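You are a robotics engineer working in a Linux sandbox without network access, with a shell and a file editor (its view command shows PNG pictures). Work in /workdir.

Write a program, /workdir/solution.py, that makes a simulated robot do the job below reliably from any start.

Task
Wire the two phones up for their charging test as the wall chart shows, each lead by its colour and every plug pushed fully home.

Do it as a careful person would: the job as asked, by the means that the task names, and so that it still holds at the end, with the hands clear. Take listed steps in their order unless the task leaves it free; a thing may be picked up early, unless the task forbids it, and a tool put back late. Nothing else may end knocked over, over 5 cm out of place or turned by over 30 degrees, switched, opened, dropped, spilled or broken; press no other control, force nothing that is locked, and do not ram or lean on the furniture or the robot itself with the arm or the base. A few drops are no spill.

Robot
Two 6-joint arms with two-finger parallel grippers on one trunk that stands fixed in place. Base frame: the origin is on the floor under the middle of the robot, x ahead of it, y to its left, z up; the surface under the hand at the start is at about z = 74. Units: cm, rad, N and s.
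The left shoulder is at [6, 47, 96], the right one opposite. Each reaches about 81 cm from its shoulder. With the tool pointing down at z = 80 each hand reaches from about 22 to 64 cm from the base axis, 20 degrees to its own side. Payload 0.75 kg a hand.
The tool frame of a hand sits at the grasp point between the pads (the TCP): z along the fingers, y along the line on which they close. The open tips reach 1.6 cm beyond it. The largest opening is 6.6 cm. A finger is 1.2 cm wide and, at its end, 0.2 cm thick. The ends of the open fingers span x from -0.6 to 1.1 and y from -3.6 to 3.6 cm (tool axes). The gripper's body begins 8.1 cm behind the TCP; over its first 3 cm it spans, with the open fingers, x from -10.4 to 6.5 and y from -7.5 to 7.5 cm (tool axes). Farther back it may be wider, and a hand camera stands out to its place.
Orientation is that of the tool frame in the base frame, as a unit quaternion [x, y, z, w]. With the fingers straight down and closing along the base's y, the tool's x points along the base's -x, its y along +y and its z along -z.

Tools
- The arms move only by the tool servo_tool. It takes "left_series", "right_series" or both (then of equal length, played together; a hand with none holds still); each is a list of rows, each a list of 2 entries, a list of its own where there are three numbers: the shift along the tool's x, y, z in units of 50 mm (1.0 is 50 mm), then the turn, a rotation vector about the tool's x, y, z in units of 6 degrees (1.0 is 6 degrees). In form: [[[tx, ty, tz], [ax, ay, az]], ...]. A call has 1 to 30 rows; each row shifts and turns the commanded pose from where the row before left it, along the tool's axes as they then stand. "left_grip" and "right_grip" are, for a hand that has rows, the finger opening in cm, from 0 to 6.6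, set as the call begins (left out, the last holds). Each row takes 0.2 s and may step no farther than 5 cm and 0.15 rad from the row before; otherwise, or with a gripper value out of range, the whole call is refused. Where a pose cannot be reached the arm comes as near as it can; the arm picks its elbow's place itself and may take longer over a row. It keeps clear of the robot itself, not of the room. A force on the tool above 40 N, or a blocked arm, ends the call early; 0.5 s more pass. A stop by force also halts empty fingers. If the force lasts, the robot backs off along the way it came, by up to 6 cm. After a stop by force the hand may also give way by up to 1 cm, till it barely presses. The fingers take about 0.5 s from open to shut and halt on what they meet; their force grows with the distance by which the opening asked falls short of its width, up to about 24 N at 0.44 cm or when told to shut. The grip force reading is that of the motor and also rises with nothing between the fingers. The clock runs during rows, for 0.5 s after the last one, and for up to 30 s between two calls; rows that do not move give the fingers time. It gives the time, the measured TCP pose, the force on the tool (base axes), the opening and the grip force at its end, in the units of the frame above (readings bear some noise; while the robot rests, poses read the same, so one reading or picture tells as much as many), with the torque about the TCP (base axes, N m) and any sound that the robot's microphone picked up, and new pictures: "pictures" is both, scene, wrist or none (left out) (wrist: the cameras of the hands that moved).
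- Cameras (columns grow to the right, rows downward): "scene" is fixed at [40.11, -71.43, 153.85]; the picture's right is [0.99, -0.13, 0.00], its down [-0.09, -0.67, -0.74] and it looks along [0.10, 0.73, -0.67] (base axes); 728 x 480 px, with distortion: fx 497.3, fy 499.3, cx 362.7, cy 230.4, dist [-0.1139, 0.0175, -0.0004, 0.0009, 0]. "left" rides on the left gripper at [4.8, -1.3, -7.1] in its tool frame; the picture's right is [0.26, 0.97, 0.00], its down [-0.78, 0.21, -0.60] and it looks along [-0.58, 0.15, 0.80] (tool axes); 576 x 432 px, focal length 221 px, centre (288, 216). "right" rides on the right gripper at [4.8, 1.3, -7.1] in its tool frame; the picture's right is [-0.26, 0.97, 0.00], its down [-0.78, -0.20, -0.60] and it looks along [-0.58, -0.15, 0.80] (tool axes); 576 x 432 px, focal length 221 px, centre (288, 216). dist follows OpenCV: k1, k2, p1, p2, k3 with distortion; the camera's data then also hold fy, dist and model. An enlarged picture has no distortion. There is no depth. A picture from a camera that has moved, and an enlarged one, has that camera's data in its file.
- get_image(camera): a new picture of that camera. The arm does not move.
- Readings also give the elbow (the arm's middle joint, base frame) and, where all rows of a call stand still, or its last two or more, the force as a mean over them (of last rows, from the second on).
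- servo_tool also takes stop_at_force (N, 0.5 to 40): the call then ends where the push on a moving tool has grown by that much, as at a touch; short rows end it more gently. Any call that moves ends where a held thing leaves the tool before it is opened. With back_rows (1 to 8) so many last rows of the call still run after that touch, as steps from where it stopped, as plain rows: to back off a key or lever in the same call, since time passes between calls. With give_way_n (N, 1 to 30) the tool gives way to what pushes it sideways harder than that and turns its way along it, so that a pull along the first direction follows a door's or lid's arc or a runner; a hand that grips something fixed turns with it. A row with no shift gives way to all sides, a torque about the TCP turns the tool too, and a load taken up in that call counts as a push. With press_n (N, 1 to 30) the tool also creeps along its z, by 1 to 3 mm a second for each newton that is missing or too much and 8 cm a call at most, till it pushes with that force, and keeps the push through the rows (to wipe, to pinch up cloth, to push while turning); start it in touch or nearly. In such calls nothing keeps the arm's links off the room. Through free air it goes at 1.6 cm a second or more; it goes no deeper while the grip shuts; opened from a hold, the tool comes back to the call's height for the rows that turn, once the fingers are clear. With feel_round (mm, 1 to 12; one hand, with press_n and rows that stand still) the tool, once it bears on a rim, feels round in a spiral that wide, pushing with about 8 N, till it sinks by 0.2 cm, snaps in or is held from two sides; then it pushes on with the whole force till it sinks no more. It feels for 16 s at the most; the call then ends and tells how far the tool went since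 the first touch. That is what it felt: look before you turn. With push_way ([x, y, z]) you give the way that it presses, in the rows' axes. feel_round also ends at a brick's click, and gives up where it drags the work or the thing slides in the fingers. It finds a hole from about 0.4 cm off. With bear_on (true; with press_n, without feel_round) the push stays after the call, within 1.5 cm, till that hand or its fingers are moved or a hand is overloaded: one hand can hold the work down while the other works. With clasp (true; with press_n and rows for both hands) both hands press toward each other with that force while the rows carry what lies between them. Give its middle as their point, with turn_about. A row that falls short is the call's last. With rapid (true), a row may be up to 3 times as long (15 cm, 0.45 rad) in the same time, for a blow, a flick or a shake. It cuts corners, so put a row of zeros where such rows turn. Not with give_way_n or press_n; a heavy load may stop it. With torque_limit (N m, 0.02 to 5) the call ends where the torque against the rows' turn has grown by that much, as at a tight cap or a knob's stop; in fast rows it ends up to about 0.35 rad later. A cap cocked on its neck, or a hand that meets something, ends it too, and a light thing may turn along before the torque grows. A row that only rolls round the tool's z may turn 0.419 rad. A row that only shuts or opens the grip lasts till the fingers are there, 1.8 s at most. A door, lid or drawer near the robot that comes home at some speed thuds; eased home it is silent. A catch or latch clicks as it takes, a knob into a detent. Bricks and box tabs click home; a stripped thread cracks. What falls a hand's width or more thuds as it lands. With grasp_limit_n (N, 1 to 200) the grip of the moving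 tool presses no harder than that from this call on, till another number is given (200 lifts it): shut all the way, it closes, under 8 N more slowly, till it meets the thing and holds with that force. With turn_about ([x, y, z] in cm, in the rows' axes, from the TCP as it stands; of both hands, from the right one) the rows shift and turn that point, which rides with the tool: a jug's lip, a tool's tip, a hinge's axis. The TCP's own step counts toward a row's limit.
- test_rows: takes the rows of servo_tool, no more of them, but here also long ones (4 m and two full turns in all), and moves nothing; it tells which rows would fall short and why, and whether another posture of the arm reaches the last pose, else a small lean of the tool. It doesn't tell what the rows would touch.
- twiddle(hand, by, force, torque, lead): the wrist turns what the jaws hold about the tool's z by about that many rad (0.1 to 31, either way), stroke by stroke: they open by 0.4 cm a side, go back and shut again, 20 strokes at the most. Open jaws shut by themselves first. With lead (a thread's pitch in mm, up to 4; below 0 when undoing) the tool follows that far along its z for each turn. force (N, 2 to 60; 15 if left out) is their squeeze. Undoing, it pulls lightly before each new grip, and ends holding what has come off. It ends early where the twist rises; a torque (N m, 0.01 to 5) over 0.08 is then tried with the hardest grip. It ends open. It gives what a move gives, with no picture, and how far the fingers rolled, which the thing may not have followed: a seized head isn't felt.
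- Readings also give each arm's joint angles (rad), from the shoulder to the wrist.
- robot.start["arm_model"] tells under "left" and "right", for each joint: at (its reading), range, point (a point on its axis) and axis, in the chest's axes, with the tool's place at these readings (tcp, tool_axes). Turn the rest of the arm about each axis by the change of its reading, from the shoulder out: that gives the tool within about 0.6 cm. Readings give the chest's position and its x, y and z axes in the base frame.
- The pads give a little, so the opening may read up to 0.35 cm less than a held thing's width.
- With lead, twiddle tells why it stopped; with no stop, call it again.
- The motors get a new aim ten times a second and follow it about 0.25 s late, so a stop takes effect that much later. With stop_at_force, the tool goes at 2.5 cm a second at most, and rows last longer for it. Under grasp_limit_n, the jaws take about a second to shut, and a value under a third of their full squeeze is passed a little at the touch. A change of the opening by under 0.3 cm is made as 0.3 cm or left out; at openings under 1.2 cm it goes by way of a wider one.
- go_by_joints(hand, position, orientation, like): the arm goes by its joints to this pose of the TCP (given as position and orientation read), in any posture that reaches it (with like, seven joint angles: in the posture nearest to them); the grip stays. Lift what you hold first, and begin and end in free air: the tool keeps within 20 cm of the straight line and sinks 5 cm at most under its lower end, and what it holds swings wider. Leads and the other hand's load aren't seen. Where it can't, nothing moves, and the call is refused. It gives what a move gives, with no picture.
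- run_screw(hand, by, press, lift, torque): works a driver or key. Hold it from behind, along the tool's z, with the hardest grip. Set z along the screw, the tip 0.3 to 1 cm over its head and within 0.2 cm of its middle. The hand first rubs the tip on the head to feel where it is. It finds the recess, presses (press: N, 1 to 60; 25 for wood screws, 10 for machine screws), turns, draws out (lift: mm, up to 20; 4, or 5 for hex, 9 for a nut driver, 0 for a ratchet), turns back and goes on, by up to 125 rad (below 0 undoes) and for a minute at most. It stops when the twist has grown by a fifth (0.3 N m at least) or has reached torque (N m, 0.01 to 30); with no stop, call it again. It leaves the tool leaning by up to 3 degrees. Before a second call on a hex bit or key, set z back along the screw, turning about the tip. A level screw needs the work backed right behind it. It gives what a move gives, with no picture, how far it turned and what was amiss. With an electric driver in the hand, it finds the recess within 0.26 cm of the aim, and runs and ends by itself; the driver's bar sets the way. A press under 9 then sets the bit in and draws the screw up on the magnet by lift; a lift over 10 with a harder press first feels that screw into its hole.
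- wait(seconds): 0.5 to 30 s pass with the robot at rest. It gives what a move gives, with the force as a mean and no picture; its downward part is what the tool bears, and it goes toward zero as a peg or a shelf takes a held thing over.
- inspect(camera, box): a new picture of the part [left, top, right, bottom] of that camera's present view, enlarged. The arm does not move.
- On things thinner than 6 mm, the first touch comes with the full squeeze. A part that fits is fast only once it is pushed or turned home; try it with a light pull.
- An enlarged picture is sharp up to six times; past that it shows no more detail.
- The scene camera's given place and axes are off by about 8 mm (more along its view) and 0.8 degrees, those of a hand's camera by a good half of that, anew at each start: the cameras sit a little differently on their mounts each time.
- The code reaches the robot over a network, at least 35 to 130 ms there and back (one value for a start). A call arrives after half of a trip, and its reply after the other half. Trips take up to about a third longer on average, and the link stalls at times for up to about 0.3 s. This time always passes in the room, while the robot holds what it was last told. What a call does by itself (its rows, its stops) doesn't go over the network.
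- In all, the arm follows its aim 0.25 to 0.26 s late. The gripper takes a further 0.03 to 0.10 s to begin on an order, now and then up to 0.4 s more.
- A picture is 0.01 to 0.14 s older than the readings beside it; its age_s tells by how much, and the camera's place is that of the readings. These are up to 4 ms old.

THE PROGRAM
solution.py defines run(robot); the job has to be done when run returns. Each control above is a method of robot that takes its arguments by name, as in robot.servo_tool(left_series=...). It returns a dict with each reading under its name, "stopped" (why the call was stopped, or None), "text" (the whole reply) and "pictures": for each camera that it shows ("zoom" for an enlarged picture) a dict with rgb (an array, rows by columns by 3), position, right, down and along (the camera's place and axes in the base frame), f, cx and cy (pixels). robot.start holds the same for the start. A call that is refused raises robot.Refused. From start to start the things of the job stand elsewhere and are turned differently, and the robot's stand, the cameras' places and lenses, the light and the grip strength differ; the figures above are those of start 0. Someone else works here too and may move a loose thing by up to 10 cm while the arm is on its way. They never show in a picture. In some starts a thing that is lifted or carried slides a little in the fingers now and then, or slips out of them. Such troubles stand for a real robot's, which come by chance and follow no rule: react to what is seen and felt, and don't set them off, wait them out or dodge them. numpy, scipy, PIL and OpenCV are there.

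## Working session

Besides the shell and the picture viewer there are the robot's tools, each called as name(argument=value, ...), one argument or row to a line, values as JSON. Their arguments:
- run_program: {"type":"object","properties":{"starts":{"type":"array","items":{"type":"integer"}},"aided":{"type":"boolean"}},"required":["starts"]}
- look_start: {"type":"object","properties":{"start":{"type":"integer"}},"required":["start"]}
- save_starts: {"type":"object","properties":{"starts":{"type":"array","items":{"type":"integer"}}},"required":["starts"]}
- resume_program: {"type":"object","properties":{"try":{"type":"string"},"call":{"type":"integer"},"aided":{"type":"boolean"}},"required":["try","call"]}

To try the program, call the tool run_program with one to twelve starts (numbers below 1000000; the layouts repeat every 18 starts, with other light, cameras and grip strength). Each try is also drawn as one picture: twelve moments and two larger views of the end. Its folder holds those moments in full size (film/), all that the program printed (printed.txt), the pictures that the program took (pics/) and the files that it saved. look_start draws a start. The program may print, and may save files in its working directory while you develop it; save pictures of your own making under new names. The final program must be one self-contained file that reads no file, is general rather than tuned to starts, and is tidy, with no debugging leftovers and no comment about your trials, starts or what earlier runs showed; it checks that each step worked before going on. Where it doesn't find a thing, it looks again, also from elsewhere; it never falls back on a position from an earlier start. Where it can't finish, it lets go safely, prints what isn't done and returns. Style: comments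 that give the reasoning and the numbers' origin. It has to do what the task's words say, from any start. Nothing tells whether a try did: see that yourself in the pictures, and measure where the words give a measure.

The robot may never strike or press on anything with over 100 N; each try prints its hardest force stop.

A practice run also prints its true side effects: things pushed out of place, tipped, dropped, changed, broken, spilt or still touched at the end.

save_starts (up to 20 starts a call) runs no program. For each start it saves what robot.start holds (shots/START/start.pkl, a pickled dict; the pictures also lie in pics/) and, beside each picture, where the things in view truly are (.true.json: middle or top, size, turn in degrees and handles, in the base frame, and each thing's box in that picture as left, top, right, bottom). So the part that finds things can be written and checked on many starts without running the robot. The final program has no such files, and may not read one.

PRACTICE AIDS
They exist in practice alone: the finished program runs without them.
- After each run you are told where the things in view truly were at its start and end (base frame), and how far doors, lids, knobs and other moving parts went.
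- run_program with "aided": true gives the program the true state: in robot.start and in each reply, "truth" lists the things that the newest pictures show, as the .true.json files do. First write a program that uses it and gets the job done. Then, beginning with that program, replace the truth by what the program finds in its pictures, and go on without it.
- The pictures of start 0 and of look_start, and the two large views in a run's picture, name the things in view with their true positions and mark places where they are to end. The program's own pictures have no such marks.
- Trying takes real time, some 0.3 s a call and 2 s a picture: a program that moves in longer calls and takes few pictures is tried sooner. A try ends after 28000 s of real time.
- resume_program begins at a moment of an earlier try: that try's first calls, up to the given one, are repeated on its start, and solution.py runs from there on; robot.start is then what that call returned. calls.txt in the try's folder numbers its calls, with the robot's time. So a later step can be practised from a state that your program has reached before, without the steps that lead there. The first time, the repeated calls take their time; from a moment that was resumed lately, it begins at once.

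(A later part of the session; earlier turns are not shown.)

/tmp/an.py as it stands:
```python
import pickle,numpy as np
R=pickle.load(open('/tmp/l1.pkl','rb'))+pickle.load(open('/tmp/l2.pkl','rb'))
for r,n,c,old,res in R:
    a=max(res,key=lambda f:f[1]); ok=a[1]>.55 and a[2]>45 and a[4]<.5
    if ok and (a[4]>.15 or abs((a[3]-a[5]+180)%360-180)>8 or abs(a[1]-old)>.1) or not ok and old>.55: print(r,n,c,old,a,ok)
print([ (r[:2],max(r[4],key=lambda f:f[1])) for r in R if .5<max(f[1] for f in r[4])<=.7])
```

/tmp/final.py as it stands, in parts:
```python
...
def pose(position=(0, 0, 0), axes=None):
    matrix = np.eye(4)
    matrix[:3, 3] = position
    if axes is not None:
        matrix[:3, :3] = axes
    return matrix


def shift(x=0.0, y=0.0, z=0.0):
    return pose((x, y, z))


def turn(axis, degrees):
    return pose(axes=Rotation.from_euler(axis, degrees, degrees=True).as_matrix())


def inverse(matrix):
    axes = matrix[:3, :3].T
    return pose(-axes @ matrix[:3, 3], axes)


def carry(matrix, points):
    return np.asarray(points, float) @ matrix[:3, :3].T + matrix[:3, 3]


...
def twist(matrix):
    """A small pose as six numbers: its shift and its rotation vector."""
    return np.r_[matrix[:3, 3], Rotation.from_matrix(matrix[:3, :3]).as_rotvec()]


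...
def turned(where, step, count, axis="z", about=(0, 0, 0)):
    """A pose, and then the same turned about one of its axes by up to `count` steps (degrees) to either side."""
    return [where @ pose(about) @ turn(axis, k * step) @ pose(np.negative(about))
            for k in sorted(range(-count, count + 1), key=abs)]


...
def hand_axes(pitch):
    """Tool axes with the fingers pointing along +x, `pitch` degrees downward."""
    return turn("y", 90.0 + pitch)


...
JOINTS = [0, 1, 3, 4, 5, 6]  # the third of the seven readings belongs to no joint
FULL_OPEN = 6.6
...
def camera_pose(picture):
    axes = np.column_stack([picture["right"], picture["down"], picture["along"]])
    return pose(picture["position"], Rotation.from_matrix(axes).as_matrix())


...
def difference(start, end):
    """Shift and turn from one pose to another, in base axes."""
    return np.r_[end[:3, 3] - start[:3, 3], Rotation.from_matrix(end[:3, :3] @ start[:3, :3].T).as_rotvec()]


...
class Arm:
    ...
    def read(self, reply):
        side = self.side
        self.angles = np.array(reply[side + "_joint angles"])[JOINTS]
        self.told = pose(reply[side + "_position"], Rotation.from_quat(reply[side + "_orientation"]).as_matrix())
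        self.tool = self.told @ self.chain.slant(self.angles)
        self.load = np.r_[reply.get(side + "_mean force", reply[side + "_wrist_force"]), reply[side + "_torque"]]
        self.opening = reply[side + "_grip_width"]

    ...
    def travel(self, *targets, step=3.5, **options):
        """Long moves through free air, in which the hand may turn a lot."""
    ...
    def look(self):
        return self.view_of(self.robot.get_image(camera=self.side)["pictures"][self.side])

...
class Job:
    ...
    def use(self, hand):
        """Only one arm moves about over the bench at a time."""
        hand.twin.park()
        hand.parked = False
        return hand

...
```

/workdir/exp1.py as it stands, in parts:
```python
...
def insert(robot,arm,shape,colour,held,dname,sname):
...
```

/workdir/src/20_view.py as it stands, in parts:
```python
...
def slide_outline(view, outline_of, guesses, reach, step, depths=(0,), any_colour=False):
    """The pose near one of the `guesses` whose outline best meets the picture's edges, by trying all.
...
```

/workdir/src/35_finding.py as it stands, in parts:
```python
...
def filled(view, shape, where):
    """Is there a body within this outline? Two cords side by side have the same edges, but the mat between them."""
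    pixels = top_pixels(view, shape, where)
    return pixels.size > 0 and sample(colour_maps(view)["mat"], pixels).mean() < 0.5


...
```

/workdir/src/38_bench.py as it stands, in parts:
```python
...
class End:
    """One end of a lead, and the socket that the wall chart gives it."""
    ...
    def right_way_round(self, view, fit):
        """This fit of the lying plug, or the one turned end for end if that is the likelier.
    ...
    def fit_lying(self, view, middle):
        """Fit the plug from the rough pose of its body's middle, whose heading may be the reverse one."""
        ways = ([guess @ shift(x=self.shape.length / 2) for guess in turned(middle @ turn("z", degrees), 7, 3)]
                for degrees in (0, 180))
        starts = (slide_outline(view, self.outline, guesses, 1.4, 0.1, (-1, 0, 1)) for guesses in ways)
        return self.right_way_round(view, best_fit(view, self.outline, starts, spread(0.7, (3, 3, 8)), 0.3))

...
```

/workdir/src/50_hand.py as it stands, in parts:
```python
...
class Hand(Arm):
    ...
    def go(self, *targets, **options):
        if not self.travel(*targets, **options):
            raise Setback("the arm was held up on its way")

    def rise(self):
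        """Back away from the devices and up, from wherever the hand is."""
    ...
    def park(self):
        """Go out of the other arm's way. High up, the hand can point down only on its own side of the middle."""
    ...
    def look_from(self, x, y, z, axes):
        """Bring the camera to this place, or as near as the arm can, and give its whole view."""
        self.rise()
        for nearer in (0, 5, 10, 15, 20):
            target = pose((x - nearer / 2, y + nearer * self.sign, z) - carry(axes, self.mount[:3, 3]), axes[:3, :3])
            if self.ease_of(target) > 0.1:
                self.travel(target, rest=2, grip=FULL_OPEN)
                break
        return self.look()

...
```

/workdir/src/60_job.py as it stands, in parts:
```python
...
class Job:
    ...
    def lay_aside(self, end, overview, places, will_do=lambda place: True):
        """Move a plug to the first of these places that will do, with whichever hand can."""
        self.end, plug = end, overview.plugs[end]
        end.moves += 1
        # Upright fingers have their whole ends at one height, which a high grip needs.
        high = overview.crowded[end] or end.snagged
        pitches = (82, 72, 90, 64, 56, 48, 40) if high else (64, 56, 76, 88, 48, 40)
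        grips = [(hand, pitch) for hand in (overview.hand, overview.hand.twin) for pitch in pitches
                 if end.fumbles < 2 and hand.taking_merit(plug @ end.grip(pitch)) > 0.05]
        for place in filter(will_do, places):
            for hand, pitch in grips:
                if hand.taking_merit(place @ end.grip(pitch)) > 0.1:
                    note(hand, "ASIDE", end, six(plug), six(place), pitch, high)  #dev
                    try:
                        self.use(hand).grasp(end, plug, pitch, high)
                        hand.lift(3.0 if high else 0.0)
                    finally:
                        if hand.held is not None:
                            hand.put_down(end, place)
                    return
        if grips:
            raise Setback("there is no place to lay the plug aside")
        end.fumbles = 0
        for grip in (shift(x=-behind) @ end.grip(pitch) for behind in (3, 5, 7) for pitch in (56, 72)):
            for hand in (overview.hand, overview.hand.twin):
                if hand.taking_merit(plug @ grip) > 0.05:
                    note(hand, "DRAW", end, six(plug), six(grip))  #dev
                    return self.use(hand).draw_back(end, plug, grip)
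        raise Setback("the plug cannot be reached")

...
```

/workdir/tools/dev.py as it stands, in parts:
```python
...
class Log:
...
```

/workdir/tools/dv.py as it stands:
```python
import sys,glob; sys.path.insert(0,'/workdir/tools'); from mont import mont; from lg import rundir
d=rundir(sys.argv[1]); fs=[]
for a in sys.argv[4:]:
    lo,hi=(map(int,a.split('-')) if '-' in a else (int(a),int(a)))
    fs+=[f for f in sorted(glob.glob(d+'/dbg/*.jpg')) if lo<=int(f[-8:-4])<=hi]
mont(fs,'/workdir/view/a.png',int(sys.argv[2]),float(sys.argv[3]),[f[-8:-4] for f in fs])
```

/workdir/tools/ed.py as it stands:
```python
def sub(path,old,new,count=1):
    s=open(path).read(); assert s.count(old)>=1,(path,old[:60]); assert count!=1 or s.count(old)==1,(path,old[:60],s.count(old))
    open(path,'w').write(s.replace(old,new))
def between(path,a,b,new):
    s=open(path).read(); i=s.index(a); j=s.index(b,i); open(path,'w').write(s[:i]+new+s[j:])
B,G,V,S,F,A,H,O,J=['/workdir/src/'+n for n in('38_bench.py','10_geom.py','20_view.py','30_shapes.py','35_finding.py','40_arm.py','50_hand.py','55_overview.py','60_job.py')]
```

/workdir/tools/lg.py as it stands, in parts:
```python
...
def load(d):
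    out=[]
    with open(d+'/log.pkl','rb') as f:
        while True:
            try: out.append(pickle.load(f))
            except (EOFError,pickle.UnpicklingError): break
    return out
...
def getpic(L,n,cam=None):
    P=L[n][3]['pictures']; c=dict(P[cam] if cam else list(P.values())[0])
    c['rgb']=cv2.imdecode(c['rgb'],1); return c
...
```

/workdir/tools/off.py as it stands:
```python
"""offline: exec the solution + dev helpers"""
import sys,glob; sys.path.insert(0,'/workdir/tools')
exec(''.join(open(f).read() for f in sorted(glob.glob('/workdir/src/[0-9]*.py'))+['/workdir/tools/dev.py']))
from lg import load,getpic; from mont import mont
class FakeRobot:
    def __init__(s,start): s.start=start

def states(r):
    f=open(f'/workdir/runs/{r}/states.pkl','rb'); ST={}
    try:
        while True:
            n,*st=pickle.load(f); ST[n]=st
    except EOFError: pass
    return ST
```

View /workdir/view/a.png

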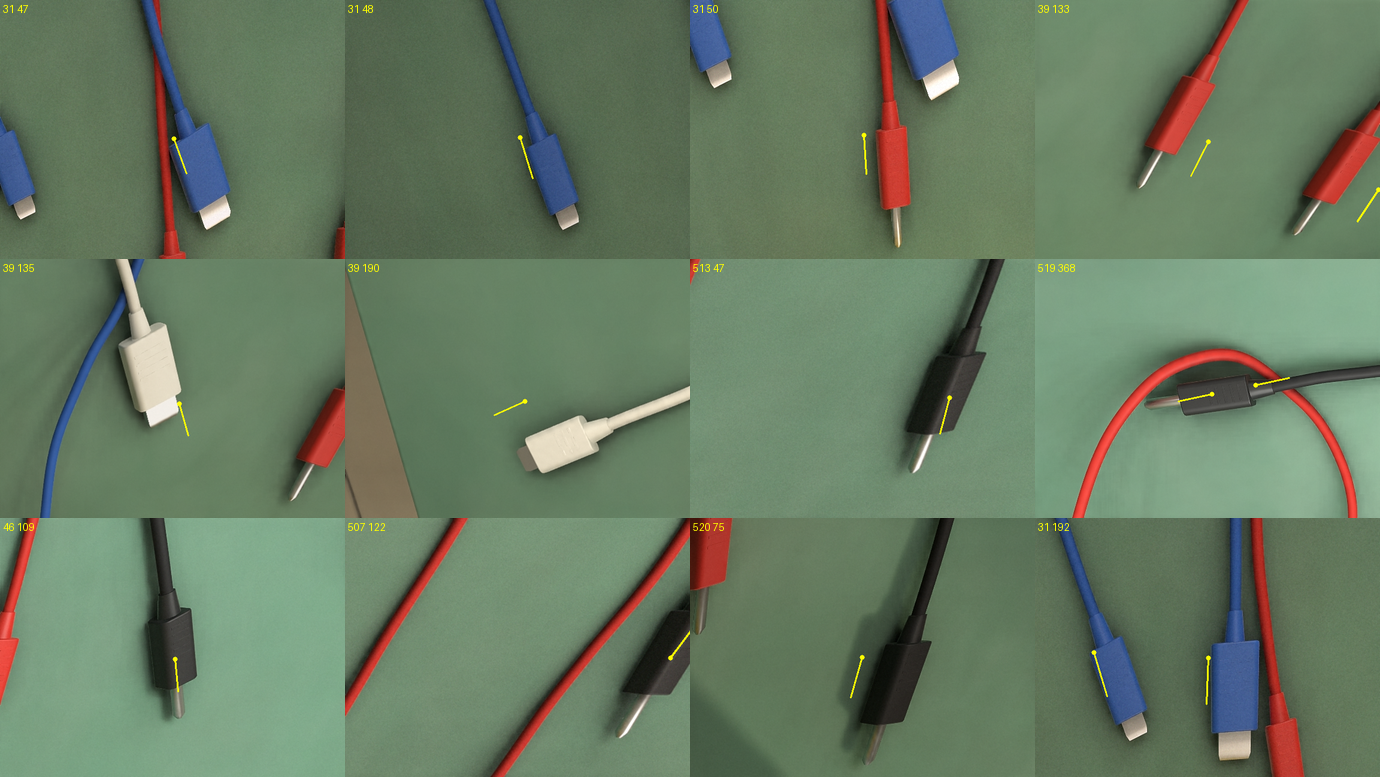

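```bash
cd /workdir; cat > /tmp/t.py <<'EOF'
exec(open('/workdir/tools/off.py').read())
for r in sys.argv[1:]:
    L=load('runs/'+r)
    for n0 in range(2,len(L)-1):
        if L[n0][1]=='get_image' and L[n0+1][1]=='inspect' and L[n0][2]['camera']!='scene':
            p0=getpic(L,n0); out=[]; n=n0+1
            while n<len(L) and L[n][1]=='inspect' and n<n0+4:
                p=getpic(L,n); b=L[n][2]['box']; small=cv2.resize(p['rgb'],(b[2]-b[0],b[3]-b[1]),interpolation=cv2.INTER_AREA)[14:-14,14:-14]
                big=cv2.copyMakeBorder(p0['rgb'],30,30,30,30,cv2.BORDER_REPLICATE)[b[1]+14:b[3]+46,b[0]+14:b[2]+46]
                m=cv2.matchTemplate(big,small,cv2.TM_CCOEFF_NORMED); j,i=cv2.minMaxLoc(m)[3]
                d=np.degrees(twist(inverse(camera_pose(p0))@camera_pose(p))[3:])
                out.append((j-30,i-30,round(float(m.max()),2))); n+=1
            side=L[n0][2]['camera']; q0=np.array(L[n0-1][3].get(side+'_joint angles',np.zeros(7)))[JOINTS]; q1=np.array(L[n0][3].get(side+'_joint angles',np.zeros(7)))[JOINTS]
            if max(abs(out[0][0]),abs(out[0][1]))>1: print(r,n0,side,'pitch',round(np.degrees(np.arcsin(-p0['along'][2]))),out,d,p0.get('age_s'),L[n0-1][1],len(L[n0-1][2].get(side+'_series',[])),np.degrees(q1-q0).round(1))
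EOF
python3 /tmp/t.py 036_start39 036_start31 039_start520 039_start513; python3 - <<'EOF'
import sys; sys.path.insert(0,'/workdir/tools'); from lg import *
L=load('/workdir/runs/036_start39')
for n in range(127,134): print(n,L[n][1],L[n][3].get('clock'),L[n][3]['text'][:300].replace('\n',' | '))
EOF
```

```text
036_start39 103 right pitch 55 [(-25, -10, 0.92), (-13, -15, 0.97), (-19, -18, 0.79)] [ 0.2  -0.19 -0.18] 0.024 servo_tool 13 [ -47.1  -51.   -15.4    1.8 -117.5  -32. ]
036_start39 130 right pitch 54 [(5, 6, 0.95), (10, 6, 0.95), (8, 6, 0.92)] [0.03 0.03 0.  ] 0.046 servo_tool 8 [ -47.1  -51.1  -13.4    1.9 -118.7  -32.5]
036_start39 185 right pitch 55 [(-23, -12, 0.91), (-11, -14, 0.93), (-17, -16, 0.82)] [ 0.22 -0.19 -0.2 ] 0.036 servo_tool 13 [ -46.9  -51.5  -14.4    1.9 -118.2  -32.1]
036_start39 457 right pitch 54 [(-5, -6, 0.94), (-6, -6, 0.97)] [ 0.26 -0.25 -0.19] 0.02 servo_tool 13 [ -46.8  -47.5  -20.5    1.8 -114.9  -32.2]
036_start39 475 right pitch 54 [(-8, -10, 0.93), (-10, -11, 0.95)] [ 0.21 -0.19 -0.14] 0.04 servo_tool 14 [ -47.6  -50.6  -14.     1.8 -118.5  -32.6]
036_start39 495 right pitch 54 [(-11, -15, 0.94), (-14, -17, 0.94), (-16, -17, 0.7)] [ 0.23 -0.16 -0.2 ] 0.02 servo_tool 13 [ -46.8  -50.9  -15.2    1.9 -118.   -32.4]
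036_start39 502 right pitch 56 [(3, 4, 0.96), (3, 4, 0.98)] [-0.33  0.24  0.19] 0.043 servo_tool 4 [ -40.1  -43.7  -30.4    2.  -111.   -25.7]
036_start39 543 right pitch 54 [(-4, -5, 0.97)] [ 0.24 -0.22 -0.15] 0.038 servo_tool 12 [ -47.7  -47.6  -20.8    1.7 -115.   -32.8]
036_start31 45 right pitch 56 [(-17, -11, 0.93), (-10, -12, 0.95), (-10, -13, 0.91)] [ 0.28 -0.2  -0.17] 0.046 servo_tool 13 [ -43.1  -50.   -16.7    0.7 -117.5  -25.7]
036_start31 191 right pitch 56 [(-7, -9, 0.92), (-7, -9, 0.92), (-8, -10, 0.94)] [ 0.28 -0.18 -0.16] 0.043 servo_tool 13 [ -42.8  -51.1  -14.8    0.6 -118.5  -25.6]
036_start31 307 right pitch 54 [(-7, -8, 0.92), (-7, -9, 0.92), (-7, -8, 0.97)] [ 0.17 -0.11 -0.09] 0.05 servo_tool 13 [ -42.5  -48.   -17.9    1.7 -116.9  -26.1]
036_start31 403 right pitch 55 [(-4, -6, 0.91), (-5, -6, 0.96)] [ 0.32 -0.24 -0.16] 0.04 servo_tool 12 [ -43.7  -48.9  -16.9    0.6 -117.6  -26.5]
039_start520 46 right pitch 58 [(-13, -9, 0.95), (-8, -10, 0.93), (-8, -9, 0.93)] [ 0.29 -0.21 -0.13] 0.016 servo_tool 11 [ -42.1  -49.7  -16.    -3.  -118.5  -27.3]
039_start520 74 right pitch 59 [(-12, -8, 0.95), (-8, -9, 0.92), (-7, -9, 0.94)] [ 0.2  -0.17 -0.12] 0.023 servo_tool 13 [ -42.3  -49.8  -17.    -3.2 -117.9  -27.7]
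039_start520 102 right pitch 58 [(-4, -4, 0.94), (-4, -3, 0.94), (-4, -5, 0.93)] [ 0.36 -0.27 -0.18] 0.043 servo_tool 13 [ -42.1  -50.1  -14.    -3.2 -119.5  -27.7]
039_start520 333 right pitch 59 [(-7, -9, 0.93), (-7, -8, 0.94), (-7, -8, 0.94)] [ 0.27 -0.22 -0.15] 0.017 servo_tool 13 [ -41.7  -50.2  -16.9   -3.4 -117.9  -27.6]
039_start520 383 right pitch 59 [(-9, -9, 0.92), (-7, -9, 0.97), (-8, -9, 0.94)] [ 0.31 -0.22 -0.16] 0.038 servo_tool 13 [ -42.3  -50.7  -15.2   -3.2 -118.6  -27.9]
039_start520 402 right pitch 58 [(-4, -5, 0.92), (-5, -5, 0.95), (-4, -5, 0.98)] [ 0.31 -0.22 -0.15] 0.018 servo_tool 10 [ -42.5  -50.8  -13.9   -2.8 -119.2  -28.1]
039_start520 468 right pitch 59 [(-8, -10, 0.92), (-10, -9, 0.93)] [ 0.07  0.03 -0.08] 0.045 servo_tool 14 [ -42.2  -50.6  -15.4   -2.9 -118.7  -28.3]
039_start520 486 right pitch 58 [(-7, -9, 0.92), (-1, -3, 0.96)] [ 0.72 -0.26 -0.4 ] 0.04 servo_tool 14 [ -42.1  -50.7  -13.2   -3.  -119.8  -28.3]
127 servo_tool 179.7 clock: 179.7 | left_position: [28.53, 37.32, 104.19] | left_orientation: [-0.032, 0.999, -0.007, 0.002] | left_wrist_force: [0.7, 0.0, -0.1] | left_mean force: [0.56, -0.74, 0.1] | left_torque: [0.01, -0.01, 0.04] | left_grip_width: 6.57 | left_grip_force: 0.1 | left_joint angles: [0.396, -0.38, 0.0, 2.014, 0.012, 
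128 servo_tool 181.9 clock: 181.9 | left_position: [28.53, 37.32, 104.19] | left_orientation: [-0.032, 0.999, -0.007, 0.002] | left_wrist_force: [0.9, -0.7, -0.2] | left_torque: [0.05, 0.02, 0.05] | left_grip_width: 6.57 | left_grip_force: 0.1 | left_joint angles: [0.396, -0.38, 0.0, 2.014, 0.012, 1.499, 0.459] | left_elbow: [0.81, 49.
129 servo_tool 184.1 clock: 184.1 | left_position: [28.52, 37.33, 104.21] | left_orientation: [-0.032, 0.999, -0.007, 0.002] | left_wrist_force: [0.5, -0.4, 0.4] | left_mean force: [0.58, -0.83, 0.07] | left_torque: [0.03, -0.01, 0.02] | left_grip_width: 6.57 | left_grip_force: 0.1 | left_joint angles: [0.396, -0.38, 0.0, 2.014, 0.012,
130 get_image None taken
131 inspect None 6.00 times; it has an f, cx and cy of its own
132 inspect None 6.00 times; it has an f, cx and cy of its own
133 inspect None 6.00 times; it has an f, cx and cy of its own
```

```bash
cd /workdir; cat tools/build.sh; cat > exp7.py <<'EOF'
def run(robot):
    robot=Log(robot); job=Job(robot); left,right=job.hands
    def shifts(hand,count):
        ims=[]; 
        for i in range(count):
            ims.append(hand.look().rgb.astype('u1'))
            if i<count-1: robot.wait(seconds=0.5)
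        ref=ims[-1][30:130,200:380]; out=[]
        for im in ims:
            m=cv2.matchTemplate(im[0:170,160:420],ref,cv2.TM_CCOEFF_NORMED); j,i=cv2.minMaxLoc(m)[3]; out.append((j-40,i-30))
        return out
    for hand in (right,left):
        job.use(hand)
        for pitch in (93,88,83,99):
            for origin in ('park','low'):
                if origin=='park': hand.parked=False; hand.park(); hand.parked=False
                else: hand.go(shift(38,10*hand.sign,90)@hand_axes(56))
                axes=hand_axes(pitch)@turn('z',15*hand.sign)
                hand.rise(); target=pose(np.array([39.5,11*hand.sign,111])-carry(axes,hand.mount[:3,3]),axes[:3,:3]); hand.travel(target,rest=2,grip=FULL_OPEN)
                print(hand.side,pitch,origin,shifts(hand,6),flush=True)
EOF
bash tools/build.sh exp7.py
```

```text
#!/bin/bash
cd /workdir; cat src/[0-9]*.py tools/dev.py "$@" > solution.py
python3 -m py_compile solution.py
```

run_program(
  starts=[39,31],
  aided=true,
)

```text
start 39: the program ran to its end; ended at 200 s after 218 calls; force stops 0; side effects: none; picture: runs/040_start39/film.png
truly, at the start (base frame, cm): red lead middle [32.9, 20.5, 74.3]; red banana plug middle [45.3, 21.3, 74.5], turned -105.0 degrees; red banana plug middle [43.2, 13.6, 74.5], turned -105.0 degrees; black lead middle [26.1, 30.7, 74.3]; black banana plug middle [38.0, 34.4, 74.5], turned -91.0 degrees; black banana plug middle [37.8, 26.4, 74.5], turned -91.0 degrees; blue lead middle [31.0, -5.9, 74.2]; blue wide usb plug middle [42.4, -1.9, 74.5], turned -90.0 degrees; blue small usb plug middle [42.4, -9.9, 74.4], turned -90.0 degrees; white lead middle [28.3, -17.2, 74.2]; white wide usb plug middle [40.1, -14.4, 74.5], turned -96.0 degrees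; white small usb plug middle [39.2, -22.4, 74.4], turned -96.0 degrees; bench supply middle [61.7, 30.6, 81.5], turned -83.0 degrees; charge meter middle [60.5, 9.2, 78.8], turned -88.0 degrees; phone holder middle [58.5, -14.9, 76.3], turned -86.0 degrees
truly, at the end (base frame, cm): red lead middle [32.9, 20.5, 74.3]; red banana plug middle [45.3, 21.3, 74.5], turned -105.0 degrees; red banana plug middle [43.2, 13.6, 74.5], turned -105.0 degrees; black lead middle [26.1, 30.7, 74.3]; black banana plug middle [38.0, 34.4, 74.5], turned -91.0 degrees; black banana plug middle [37.8, 26.4, 74.5], turned -91.0 degrees; blue lead middle [31.0, -5.9, 74.2]; blue wide usb plug middle [42.4, -1.9, 74.5], turned -90.0 degrees; blue small usb plug middle [42.4, -9.9, 74.4], turned -90.0 degrees; white lead middle [28.3, -17.2, 74.2]; white wide usb plug middle [40.1, -14.4, 74.5], turned -96.0 degrees; white small usb plug middle [39.2, -22.4, 74.4], turned -96.0 degrees; charge meter middle [60.5, 9.2, 78.8], turned -88.0 degrees; bench supply middle [61.7, 30.6, 81.5], turned -83.0 degrees; phone holder middle [58.5, -14.9, 76.3], turned -86.0 degrees
right 93 park [(-1, -1), (0, -1), (0, -1), (0, 0), (0, 0), (0, 0)]
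right 93 low [(-1, -1), (-1, -1), (0, -1), (0, 0), (0, 0), (0, 0)]
right 88 park [(1, 0), (0, 0), (0, 0), (0, 0), (0, 0), (0, 0)]
right 88 low [(0, 1), (0, 0), (0, 0), (0, 0), (0, 0), (0, 0)]
right 83 park [(1, 0), (0, 0), (0, 0), (0, 0), (0, 0), (0, 0)]
right 83 low [(0, 1), (0, 1), (0, 0), (0, 0), (0, 0), (0, 0)]
right 99 park [(1, 0), (0, 0), (0, 0), (0, 0), (0, 0), (0, 0)]
right 99 low [(-12, -14), (0, 0), (0, 0), (0, 0), (0, 0), (0, 0)]
left 93 park [(-1, 1), (0, -1), (0, 0), (0, 0), (0, 0), (0, 0)]
left 93 low [(0, 0), (0, 0), (0, 0), (0, 0), (0, 0), (0, 0)]
left 88 park [(-1, 1), (0, 0), (0, 0), (0, 0), (0, 0), (0, 0)]
left 88 low [(0, 0), (0, 0), (0, 0), (0, 0), (0, 0), (0, 0)]
left 83 park [(0, 0), (0, 0), (0, 0), (0, 0), (0, 0), (0, 0)]
left 83 low [(-1, 1), (0, 0), (0, 0), (0, 0), (0, 0), (0, 0)]
left 99 park [(0, -1), (0, -1), (0, -1), (0, 0), (0, 0), (0, 0)]
left 99 low [(0, 0), (0, 0), (0, 0), (0, 0), (0, 0), (0, 0)]

start 31: the program ran to its end; ended at 204 s after 218 calls; force stops 0; side effects: none; picture: runs/040_start31/film.png
truly, at the start (base frame, cm): red lead middle [31.0, -2.3, 74.3]; red banana plug middle [42.2, 3.4, 74.5], turned -82.0 degrees; red banana plug middle [43.2, -4.4, 74.5], turned -80.0 degrees; black lead middle [31.0, 24.7, 74.3]; black banana plug middle [42.8, 28.7, 74.5], turned -90.0 degrees; black banana plug middle [42.8, 20.7, 74.5], turned -90.0 degrees; blue lead middle [27.5, -11.9, 74.3]; blue wide usb plug middle [38.3, -3.9, 74.5], turned -62.0 degrees; blue small usb plug middle [38.0, -12.1, 74.4], turned -68.0 degrees; white lead middle [30.3, -25.1, 74.2]; white wide usb plug middle [42.4, -25.8, 74.5], turned -113.0 degrees; white small usb plug middle [39.3, -33.2, 74.4], turned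 -113.0 degrees; charge meter middle [58.0, 0.5, 78.8], turned -90.0 degrees; bench supply middle [65.9, 19.6, 81.5], turned -86.0 degrees; phone holder middle [56.7, -23.3, 76.3], turned -91.0 degrees
truly, at the end (base frame, cm): red lead middle [31.0, -2.3, 74.3]; red banana plug middle [42.2, 3.4, 74.5], turned -82.0 degrees; red banana plug middle [43.2, -4.4, 74.5], turned -80.0 degrees; black lead middle [31.0, 24.7, 74.3]; black banana plug middle [42.8, 28.7, 74.5], turned -90.0 degrees; black banana plug middle [42.8, 20.7, 74.5], turned -90.0 degrees; blue lead middle [27.5, -11.9, 74.3]; blue wide usb plug middle [38.3, -3.9, 74.5], turned -62.0 degrees; blue small usb plug middle [38.0, -12.1, 74.4], turned -68.0 degrees; white lead middle [30.3, -25.1, 74.2]; white wide usb plug middle [42.4, -25.8, 74.5], turned -113.0 degrees; white small usb plug middle [39.3, -33.2, 74.4], turned -113.0 degrees; charge meter middle [58.0, 0.5, 78.8], turned -90.0 degrees; bench supply middle [65.9, 19.6, 81.5], turned -86.0 degrees; phone holder middle [56.7, -23.3, 76.3], turned -91.0 degrees
right 93 park [(-7, -8), (0, -1), (0, 0), (0, 0), (0, 0), (0, 0)]
right 93 low [(-6, -7), (0, 0), (0, 0), (0, 0), (0, 0), (0, 0)]
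right 88 park [(0, 0), (0, 0), (0, 0), (0, 0), (0, 0), (0, 0)]
right 88 low [(0, 1), (0, 0), (0, 0), (0, 0), (0, 0), (0, 0)]
right 83 park [(1, 0), (0, 0), (0, 0), (0, 0), (0, 0), (0, 0)]
right 83 low [(0, 1), (0, 0), (0, 0), (0, 0), (0, 0), (0, 0)]
right 99 park [(-10, -11), (0, 0), (0, 0), (0, 0), (0, 0), (0, 0)]
right 99 low [(-10, -10), (0, 0), (0, 0), (0, 0), (0, 0), (0, 0)]
left 93 park [(-1, 0), (0, 0), (0, 0), (0, 0), (0, 0), (0, 0)]
left 93 low [(0, 0), (0, 0), (0, 0), (0, 0), (0, 0), (0, 0)]
left 88 park [(-1, 0), (0, 0), (0, 0), (0, 0), (0, 0), (0, 0)]
left 88 low [(0, 0), (0, 0), (0, 0), (0, 0), (0, 0), (0, 0)]
left 83 park [(-1, 1), (0, 0), (0, 0), (0, 0), (0, 0), (0, 0)]
left 83 low [(0, 1), (0, 1), (0, 0), (0, 0), (0, 0), (0, 0)]
left 99 park [(0, 0), (0, 0), (0, 0), (0, 0), (0, 0), (0, 0)]
left 99 low [(0, 0), (0, 0), (0, 0), (0, 0), (0, 0), (0, 0)]
```

```bash
cd /workdir; cat > /tmp/e.py <<'EOF'
exec(open('tools/ed.py').read())
between(B,'''        ways = ([guess @''','''        return self.right_way_round(view, best_fit''','''        ways = [[guess @ shift(x=self.shape.length / 2) for guess in turned(middle @ turn("z", degrees), 7, 3)]
                for degrees in (0, 180)]
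        starts = (slide_outline(view, self.outline, guesses, reach, reach / 10, (-1, 0, 1))
                  for reach in (0.7, 1.5) for guesses in ways)
''')
sub(H,'''                self.travel(target, rest=2, grip=FULL_OPEN)
''','''                # Hanging straight down, the hand takes a second to settle in its wrist's play, unseen by the readings.
                self.travel(target, rest=7, grip=FULL_OPEN)
''')
sub(J,'(82, 72, 90, 64, 56, 48, 40) if high else (64, 56, 76, 88, 48, 40)','(82, 72, 87, 64, 56, 48, 40) if high else (64, 56, 76, 85, 48, 40)')
EOF
python3 /tmp/e.py
time ( (timeout 570 python3 tools/t_loose.py /tmp/l1.pkl $(cd runs; ls -d 039_*) > /tmp/l1.txt 2>&1 &) ; timeout 570 python3 tools/t_loose.py /tmp/l2.pkl $(cd runs; ls -d 036_*) | tail -1; sleep 15 ); python3 /tmp/an.py
```

```text
036_start6 282
039_start507 46 black 0.75 ('banana', 0.99, 79, 0, 0.0, 179) True
039_start507 122 black 0.6 ('banana', 0.61, 39, 4, 0.0, 4) False
039_start513 107 black 0.83 ('banana', 0.95, 98, 11, 0.0, 12) True
039_start518 122 white 0.78 ('wide USB', 0.86, 82, 32, 0.0, -148) True
039_start520 47 black 0.3 ('banana', 0.77, 76, 8, 0.0, -173) True
039_start520 75 black 0.33 ('banana', 0.94, 93, 8, 0.0, -174) True
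036_start31 47 blue 0.54 ('wide USB', 0.79, 81, 29, 0.0, 29) True
036_start31 48 blue 0.45 ('small USB', 1.0, 103, 23, 0.0, 22) True
036_start31 49 red 0.13 ('banana', 0.99, 101, 8, 0.0, -1) True
036_start31 50 red 0.44 ('banana', 0.8, 82, 11, 0.0, 10) True
036_start31 192 blue 0.52 ('wide USB', 1.0, 95, 4, 0.0, 3) True
036_start31 194 red 0.67 ('banana', 1.0, 101, 9, 0.0, 8) True
036_start35 59 blue 0.62 ('wide USB', 1.0, 62, -12, 0.0, 168) True
036_start35 160 blue 0.52 ('wide USB', 1.0, 55, -12, 0.0, 168) True
036_start39 108 white 0.15 ('wide USB', 1.0, 104, -5, 0.0, 175) True
036_start39 109 white 0.19 ('small USB', 1.0, 100, -5, 0.0, 0) True
036_start39 133 red 0.37 ('banana', 0.99, 102, -14, 0.0, 166) True
036_start39 190 white 0.15 ('small USB', 1.0, 98, -71, 0.0, -81) True
036_start39 476 blue 0.25 ('small USB', 1.0, 101, -28, 0.0, -33) True
[(('039_start507', 122), ('banana', 0.61, 39, 4, 0.0, 4)), (('036_start39', 135), ('wide USB', 0.51, 50, 28, 0.0, -153)), (('036_start46', 167), ('wide USB', 0.53, 29, 40, 0.99, 40)), (('036_start46', 223), ('wide USB', 0.54, 30, 40, 1.0, 39))]
real	6m31.534s
user	6m6.750s
sys	0m3.552s
```

```bash
cd /workdir; awk '$1>=100 && $1<=160' runs/039_start520/notes.txt | grep -v loose | cut -c1-200; grep -n RESYNC runs/039_start504/notes.txt; python3 tools/dv.py 39.520 4 0.6 112-131
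```

```text
108 R OPTIONS [('blue', 'meter', 2)]
117 L OPTIONS [('red', 'meter', 3), ('red', 'supply', 1), ('black', 'supply', 6), ('black', 'meter', 1)]
117 L ASIDE blue wide USB plug into meter OUT B [43.99  6.54 74.48] [0. 0. 3.] [42.    2.   74.48] [ 0.   0.  -9.9] 82 True
119 L plug [43.83  6.66 74.62] [1.  0.2 3.6] off [-0.16  0.12  0.14] 1.0 101
121 L plug [43.76  6.65 74.73] [ 0.5 -1.6  3.5] off [-0.07 -0.01  0.11] 1.0 99
121 L take [ 0.44 -0.2   2.75] [ 0.44 -0.2   2.7 ] [-0.8  1.5 -0.2] [ 1.01 -0.7   1.61]
123 L plug [43.76  6.65 74.75] [ 0.  -0.7  3.5] off [-0.01  0.    0.02] 0.99 93
123 L take [-0.25  0.34 -0.47] [-0.25  0.35 -0.47] [ 1.  -0.   0.4] [-4.49  5.75  2.51]
125 L plug [43.77  6.46 74.72] [ 0.5 -1.6  3.6] off [ 0.01 -0.19 -0.03] 0.99 97
125 L take [ 0.41 -0.09  0.64] [ 0.41 -0.1   0.64] [-0.8 -0.  -0.2] [0.2  0.53 5.18]
127 L plug [43.54  6.94 74.72] [ 0.8 -1.5  5.7] off [-0.23  0.48  0.  ] 0.99 96
127 L take [ 0.02 -0.16  0.56] [ 0.02 -0.22  0.56] [ 0.4 -0.  -2.1] [-7.6   8.72 15.02]
129 L plug [43.45  7.01 74.76] [-0.5 -0.4  5.6] off [-0.09  0.08  0.03] 0.94 90
129 L take [ 0.14 -0.37  0.54] [ 0.14 -0.36  0.57] [-0.3 -1.   0.1] [-6.64  7.56 13.23]
131 L opening 0.0
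133 L SETBACK blue wide USB plug into meter OUT B the fingers have missed the plug
136 - spot supply [51.67 20.98 74.12] [ 0.  -0.5  1.1] 0.91 168
136 - spot meter [51.66  2.37 73.9 ] [ -0.1  -0.  -10.1] 0.94 208
139 - spot holder [ 54.63 -22.75  74.18] [ 0.3  1.2 -6.7] 0.9 192
149 L OPTIONS [('red', 'meter', 0), ('red', 'supply', 0), ('black', 'supply', 6), ('black', 'meter', 2)]
149 L PLAN red banana plug into meter PLUS 0.92 left 58 0 0.92
151 L plug [42.87 10.46 74.72] [-0.9 -0.  18.6] off [-0.24  0.06  0.17] 0.97 89
153 L plug [42.8  10.43 74.72] [-0.6  0.7 18.7] off [-0.07 -0.04  0.  ] 0.98 86
153 L take [0.27 0.17 2.43] [0.26 0.18 2.44] [ 0.  -0.4  0.2] [-2.06  4.43  1.68]
155 L plug [42.83 10.41 74.73] [-0.2  0.  18.6] off [ 0.03 -0.02  0.01] 0.99 80
155 L take [-0.14  0.01  0.09] [-0.14  0.01  0.07] [0.3 0.6 0. ] [-2.38  3.98  2.81]
160 L tip [-5.63 -0.09  6.02] [0.6 0.1 0.2] (1.0, 110)
50:99 L RESYNC [0.74 0.4  1.85]
146:248 L RESYNC [-1.51  0.36 -1.74]
159:266 L RESYNC [ 0.33 -0.84  1.85]
169:288 L RESYNC [-0.02  1.25 -1.6 ]
232:397 L RESYNC [-0.16 -0.52  2.45]
```

View /workdir/view/a.png

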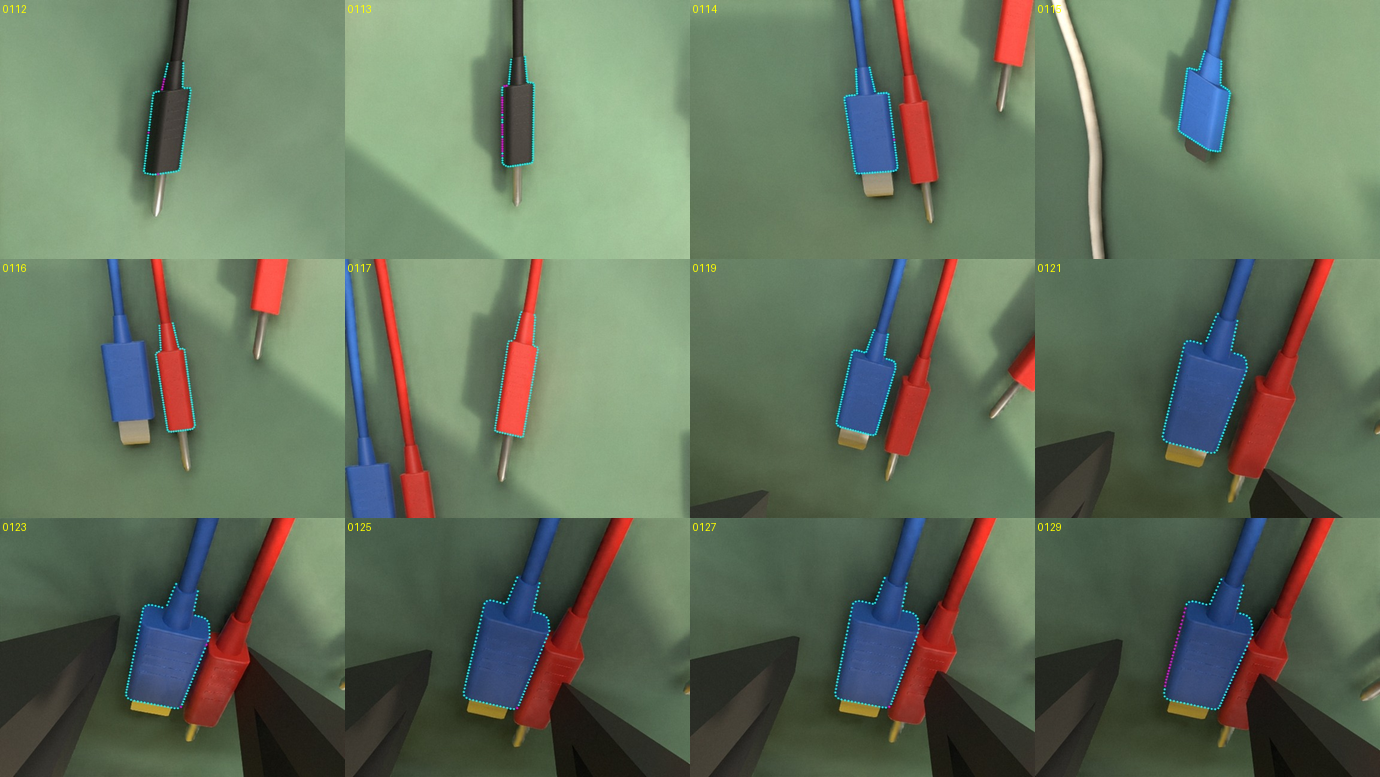

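```bash
cd /workdir; cat > /tmp/t.py <<'EOF'
exec(open('/workdir/tools/off.py').read())
r='039_start504'; L=load('runs/'+r); ST=states(r)
for n in list(range(92,112))+list(range(243,270)):
    if L[n][1]!='servo_tool' or 'left_series' not in L[n][2]: continue
    h=ST[n][0][0]; d=difference(h['tool'],h['aim'])
    print(n,len(L[n][2]['left_series']),h['tool'][:3,3],'aim-tool',d[:3],np.degrees(d[3:]),'load',h['load'][:3],'q',h['angles'],L[n][3]['stopped'])
EOF
python3 /tmp/t.py; grep -c RESYNC runs/03[4-69]*/notes.txt | grep -v ':0'
```

```text
98 7 [56.29  3.53 86.44] aim-tool [0.14 0.09 1.08] [-0.62 -1.32  0.12] load [-3.62  2.32 -0.94] q [ 0.59  1.02  0.7   0.49  1.04 -1.05] None
99 2 [56.18  3.54 88.41] aim-tool [-0.5  -0.31  0.26] [-0.01  0.53 -0.44] load [ 5.3 -3.4 -2.5] q [ 0.59  1.01  0.65  0.48  1.11 -1.01] None
100 23 [ 27.68  38.28 104.09] aim-tool [ 0.32 -0.28 -0.09] [ 1.72  2.24 -0.84] load [ 2.2 -0.6  1.5] q [ 0.39 -0.43  2.05 -0.04  1.48  0.4 ] None
243 8 [47.71 22.78 79.5 ] aim-tool [ 0.79  1.32 -0.48] [1.53 0.62 0.58] load [-13.93   1.43   1.08] q [ 0.7   0.53  1.97 -1.43  0.39  1.94] None
245 8 [48.04 22.79 79.48] aim-tool [ 0.74  1.41 -0.34] [1.11 0.75 1.49] load [-9.35 -0.7  -1.91] q [ 0.69  0.53  1.97 -1.45  0.39  1.94] None
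246 8 [48.13 22.77 79.45] aim-tool [ 0.68  1.26 -0.41] [1.65 0.8  0.64] load [-16.83   2.04   2.56] q [ 0.69  0.53  1.97 -1.45  0.38  1.95] None
247 4 [48.11 22.79 79.46] aim-tool [-1.54  0.36 -1.73] [ 1.51  3.11 -0.12] load [ 1.44 -1.82  4.28] q [ 0.69  0.53  1.97 -1.45  0.38  1.95] None
248 3 [48.06 22.81 79.43] aim-tool [ 0.02 -0.02  0.05] [-0.04 -0.05 -0.01] load [-0.01 -0.01 -0.36] q [ 0.69  0.53  1.97 -1.45  0.38  1.94] None
249 7 [44.44 23.38 83.33] aim-tool [ 0.15 -0.48  1.02] [-0.43 -1.06 -0.99] load [ 2.75 -1.92 -2.83] q [ 0.74  0.37  2.07 -1.24  0.44  1.78] None
250 7 [40.02 23.92 92.72] aim-tool [ 0.41 -0.54  1.28] [-1.24 -1.12 -0.93] load [ 0.9 -0.4 -3.5] q [ 0.83  0.07  2.1  -0.83  0.68  1.38] None
251 10 [ 44.1   16.09 102.71] aim-tool [0.27 0.12 0.57] [-0.65 -0.7  -0.74] load [-2.86  2.1  -0.95] q [ 0.69  0.55  0.89 -0.02  1.76  0.44] None
256 12 [39.9   6.69 83.85] aim-tool [ 0.13 -0.25  0.27] [-0.58 -0.36 -0.81] load [ 0.03 -0.16  1.27] q [ 0.95  0.54  1.64 -0.35  0.57  0.61] None
258 11 [42.45  5.32 77.76] aim-tool [-0.17 -0.37  0.37] [-0.5  -0.39 -0.97] load [0.07 0.25 1.86] q [ 0.93  0.72  1.54 -0.4   0.47  0.64] None
260 10 [41.98  5.28 76.15] aim-tool [ 0.1  -0.74  0.28] [-1.01 -0.55 -0.82] load [-7.61 10.55 10.78] q [ 0.93  0.76  1.55 -0.41  0.45  0.64] None
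262 11 [42.32  4.92 76.14] aim-tool [ 0.08 -0.72  0.44] [-1.15 -0.78 -1.  ] load [-5.45  7.3   6.74] q [ 0.92  0.76  1.53 -0.35  0.43  0.54] None
264 5 [42.42  4.83 76.16] aim-tool [-0.03 -0.63  0.42] [-1.13 -0.52 -0.78] load [-3.42  5.31  5.58] q [ 0.92  0.76  1.53 -0.35  0.43  0.54] None
265 3 [42.41  4.83 76.16] aim-tool [ 0.18 -0.26  0.68] [-0.77 -0.37 -0.37] load [-0.66  0.67  2.01] q [ 0.92  0.76  1.53 -0.36  0.43  0.55] None
266 7 [42.15  5.11 78.1 ] aim-tool [0.11 0.3  0.09] [0.28 0.11 0.29] load [ 2.18 -3.42 -3.1 ] q [ 0.92  0.72  1.53 -0.31  0.5   0.5 ] None
268 10 [41.82  8.58 85.93] aim-tool [ 0.04 -0.11  0.36] [-0.25 -0.3  -0.17] load [ 0.69 -0.04 -3.28] q [ 0.97  0.58  1.49 -0.53  0.88  1.26] None
runs/034_start112/notes.txt:1
runs/036_start31/notes.txt:2
runs/036_start34/notes.txt:2
runs/039_start504/notes.txt:5
runs/039_start518/notes.txt:1
```

```bash
cd /workdir; cat > /tmp/t.py <<'EOF'
exec(open('/workdir/tools/off.py').read())
import os
for d in sorted(glob.glob('runs/03[69]_*')):
    r=d[5:]; ST=states(r); out=[]
    for k in (0,1):
        D=[];last=None
        for n in sorted(ST):
            h=ST[n][0][k]
            if last is not None and np.allclose(last,h['sent']): continue
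            last=h['sent']
            if np.linalg.norm(h['load'][:3])<7: D.append(difference(h['tool'],h['aim'])[:3])
        D=np.array(D); out.append(f"med {np.median(D,0)} late {np.median(D[-30:],0)} z {np.percentile(D[:,2],[0,100])} xy {np.abs(D[:,:2]).max():.1f}")
    print(r[9:],' | '.join(out))
EOF
python3 /tmp/t.py
```

```text
24 med [ 0.01  0.19 -0.09] late [-0.02  0.26  0.05] z [-0.84  2.06] xy 1.6 | med [ 0.   -0.13 -0.02] late [ 0.1  -0.12 -0.09] z [-0.86  2.16] xy 1.4
31 med [ 0.02  0.2  -0.19] late [ 0.    0.1  -0.12] z [-1.01  1.95] xy 1.7 | med [ 0.01  0.03 -0.21] late [ 0.23 -0.07 -0.19] z [-1.64  2.27] xy 1.3
34 med [-0.02  0.11 -0.09] late [-0.08 -0.05  0.26] z [-0.81  2.14] xy 1.6 | med [0.13 0.05 0.15] late [0.39 0.14 0.35] z [-1.47  2.22] xy 1.3
35 med [ 0.08  0.16 -0.15] late [ 0.07  0.18 -0.16] z [-0.86  2.19] xy 1.9 | med [ 0.07  0.03 -0.17] late [ 0.18  0.01 -0.18] z [-1.32  2.16] xy 0.6
38 med [-0.1   0.11 -0.18] late [-0.17  0.06 -0.06] z [-0.98  2.15] xy 2.5 | med [-0.15 -0.03  0.03] late [-0.29  0.01  0.05] z [-0.58  1.99] xy 1.7
39 med [-0.05  0.14  0.  ] late [-0.18  0.11 -0.04] z [-0.73  1.79] xy 1.3 | med [ 0.05 -0.06  0.  ] late [ 0.18 -0.09 -0.12] z [-0.96  2.59] xy 0.8
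42 med [-0.    0.07 -0.02] late [-0.07  0.1   0.08] z [-0.71  2.24] xy 1.6 | med [-0.07 -0.05 -0.03] late [-0.06 -0.04 -0.14] z [-0.88  2.43] xy 0.6
43 med [-0.01  0.07 -0.07] late [ 0.    0.   -0.07] z [-0.8   2.41] xy 2.8 | med [-0.2   0.19 -0.03] late [-0.17  0.09  0.02] z [-0.66  2.38] xy 0.8
44 med [-0.01  0.27  0.02] late [-0.13  0.49  0.12] z [-0.76  2.3 ] xy 2.4 | med [0.01 0.01 0.03] late [0.08 0.07 0.01] z [-0.68  2.43] xy 0.8
46 med [ 0.15  0.16 -0.02] late [ 0.23  0.37 -0.08] z [-1.02  2.48] xy 2.5 | med [ 0.18  0.   -0.04] late [ 0.35  0.04 -0.08] z [-0.85  2.33] xy 1.5
47 med [ 0.01  0.03 -0.14] late [ 0.03 -0.08 -0.21] z [-0.89  1.81] xy 2.0 | med [-0.04 -0.15 -0.02] late [-0.04 -0.18  0.02] z [-1.18  2.26] xy 0.7
6 med [ 0.02  0.14 -0.06] late [-0.02  0.   -0.05] z [-0.82  2.23] xy 2.3 | med [-0.13 -0.01 -0.09] late [-0.12 -0.05 -0.16] z [-0.82  2.33] xy 0.8
504 med [-0.19 -0.   -0.3 ] late [-0.16 -0.49  0.15] z [-1.74  2.04] xy 1.5 | med [-0.13 -0.2  -0.13] late [-0.14 -0.15 -0.13] z [-0.94  2.17] xy 0.9
505 med [-0.13  0.21  0.03] late [-0.18 -0.01  0.04] z [-0.84  1.89] xy 1.8 | med [-0.02 -0.12 -0.08] late [ 0.04 -0.26 -0.09] z [-1.08  2.17] xy 0.8
506 med [-0.1   0.16 -0.18] late [-0.19  0.19 -0.19] z [-1.04  2.21] xy 3.4 | med [-0.04  0.11 -0.07] late [-0.03  0.06 -0.25] z [-0.74  2.07] xy 0.7
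507 med [0.   0.15 0.  ] late [-0.01  0.12  0.15] z [-0.63  1.84] xy 1.7 | med [-0.03 -0.23  0.07] late [ 0.04 -0.28  0.06] z [-0.52  2.51] xy 0.8
508 med [-0.01  0.03 -0.04] late [-0.14 -0.02 -0.07] z [-0.78  1.9 ] xy 1.5 | med [-0.08 -0.01  0.03] late [-0.09 -0.01  0.03] z [-0.84  2.39] xy 2.0
509 med [ 0.    0.   -0.12] late [ 0.01  0.09 -0.01] z [-1.12  2.15] xy 2.2 | med [-0.1  -0.06  0.  ] late [-0.07 -0.11 -0.02] z [-0.9   2.24] xy 0.7
513 med [-0.13  0.04 -0.12] late [-0.2   0.08 -0.2 ] z [-0.83  1.34] xy 1.9 | med [ 0.   -0.03 -0.02] late [ 0.03 -0.03  0.02] z [-0.81  2.39] xy 0.6
514 med [-0.02  0.1  -0.13] late [-0.06  0.2  -0.36] z [-0.99  2.18] xy 2.8 | med [-0.06  0.12  0.2 ] late [-0.01  0.08  0.24] z [-0.57  1.85] xy 1.4
516 med [ 0.01  0.   -0.23] late [ 0.03  0.02 -0.31] z [-0.91  2.29] xy 2.1 | med [0.   0.17 0.08] late [0.19 0.35 0.5 ] z [-1.03  2.1 ] xy 1.4
518 med [-0.2   0.   -0.23] late [-0.18 -0.16 -0.24] z [-1.01  1.58] xy 1.4 | med [ 0.03 -0.06  0.  ] late [-0.06  0.16 -0.01] z [-1.67  2.64] xy 0.8
519 med [0.01 0.08 0.07] late [0.08 0.01 0.26] z [-1.04  2.21] xy 1.0 | med [-0.18  0.1  -0.02] late [-0.11  0.12  0.04] z [-0.65  2.29] xy 0.9
520 med [-0.03  0.11 -0.07] late [-0.11  0.01  0.17] z [-0.79  2.46] xy 1.6 | med [-0.11 -0.13  0.03] late [-0.06 -0.14  0.  ] z [-0.85  2.44] xy 0.9
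```

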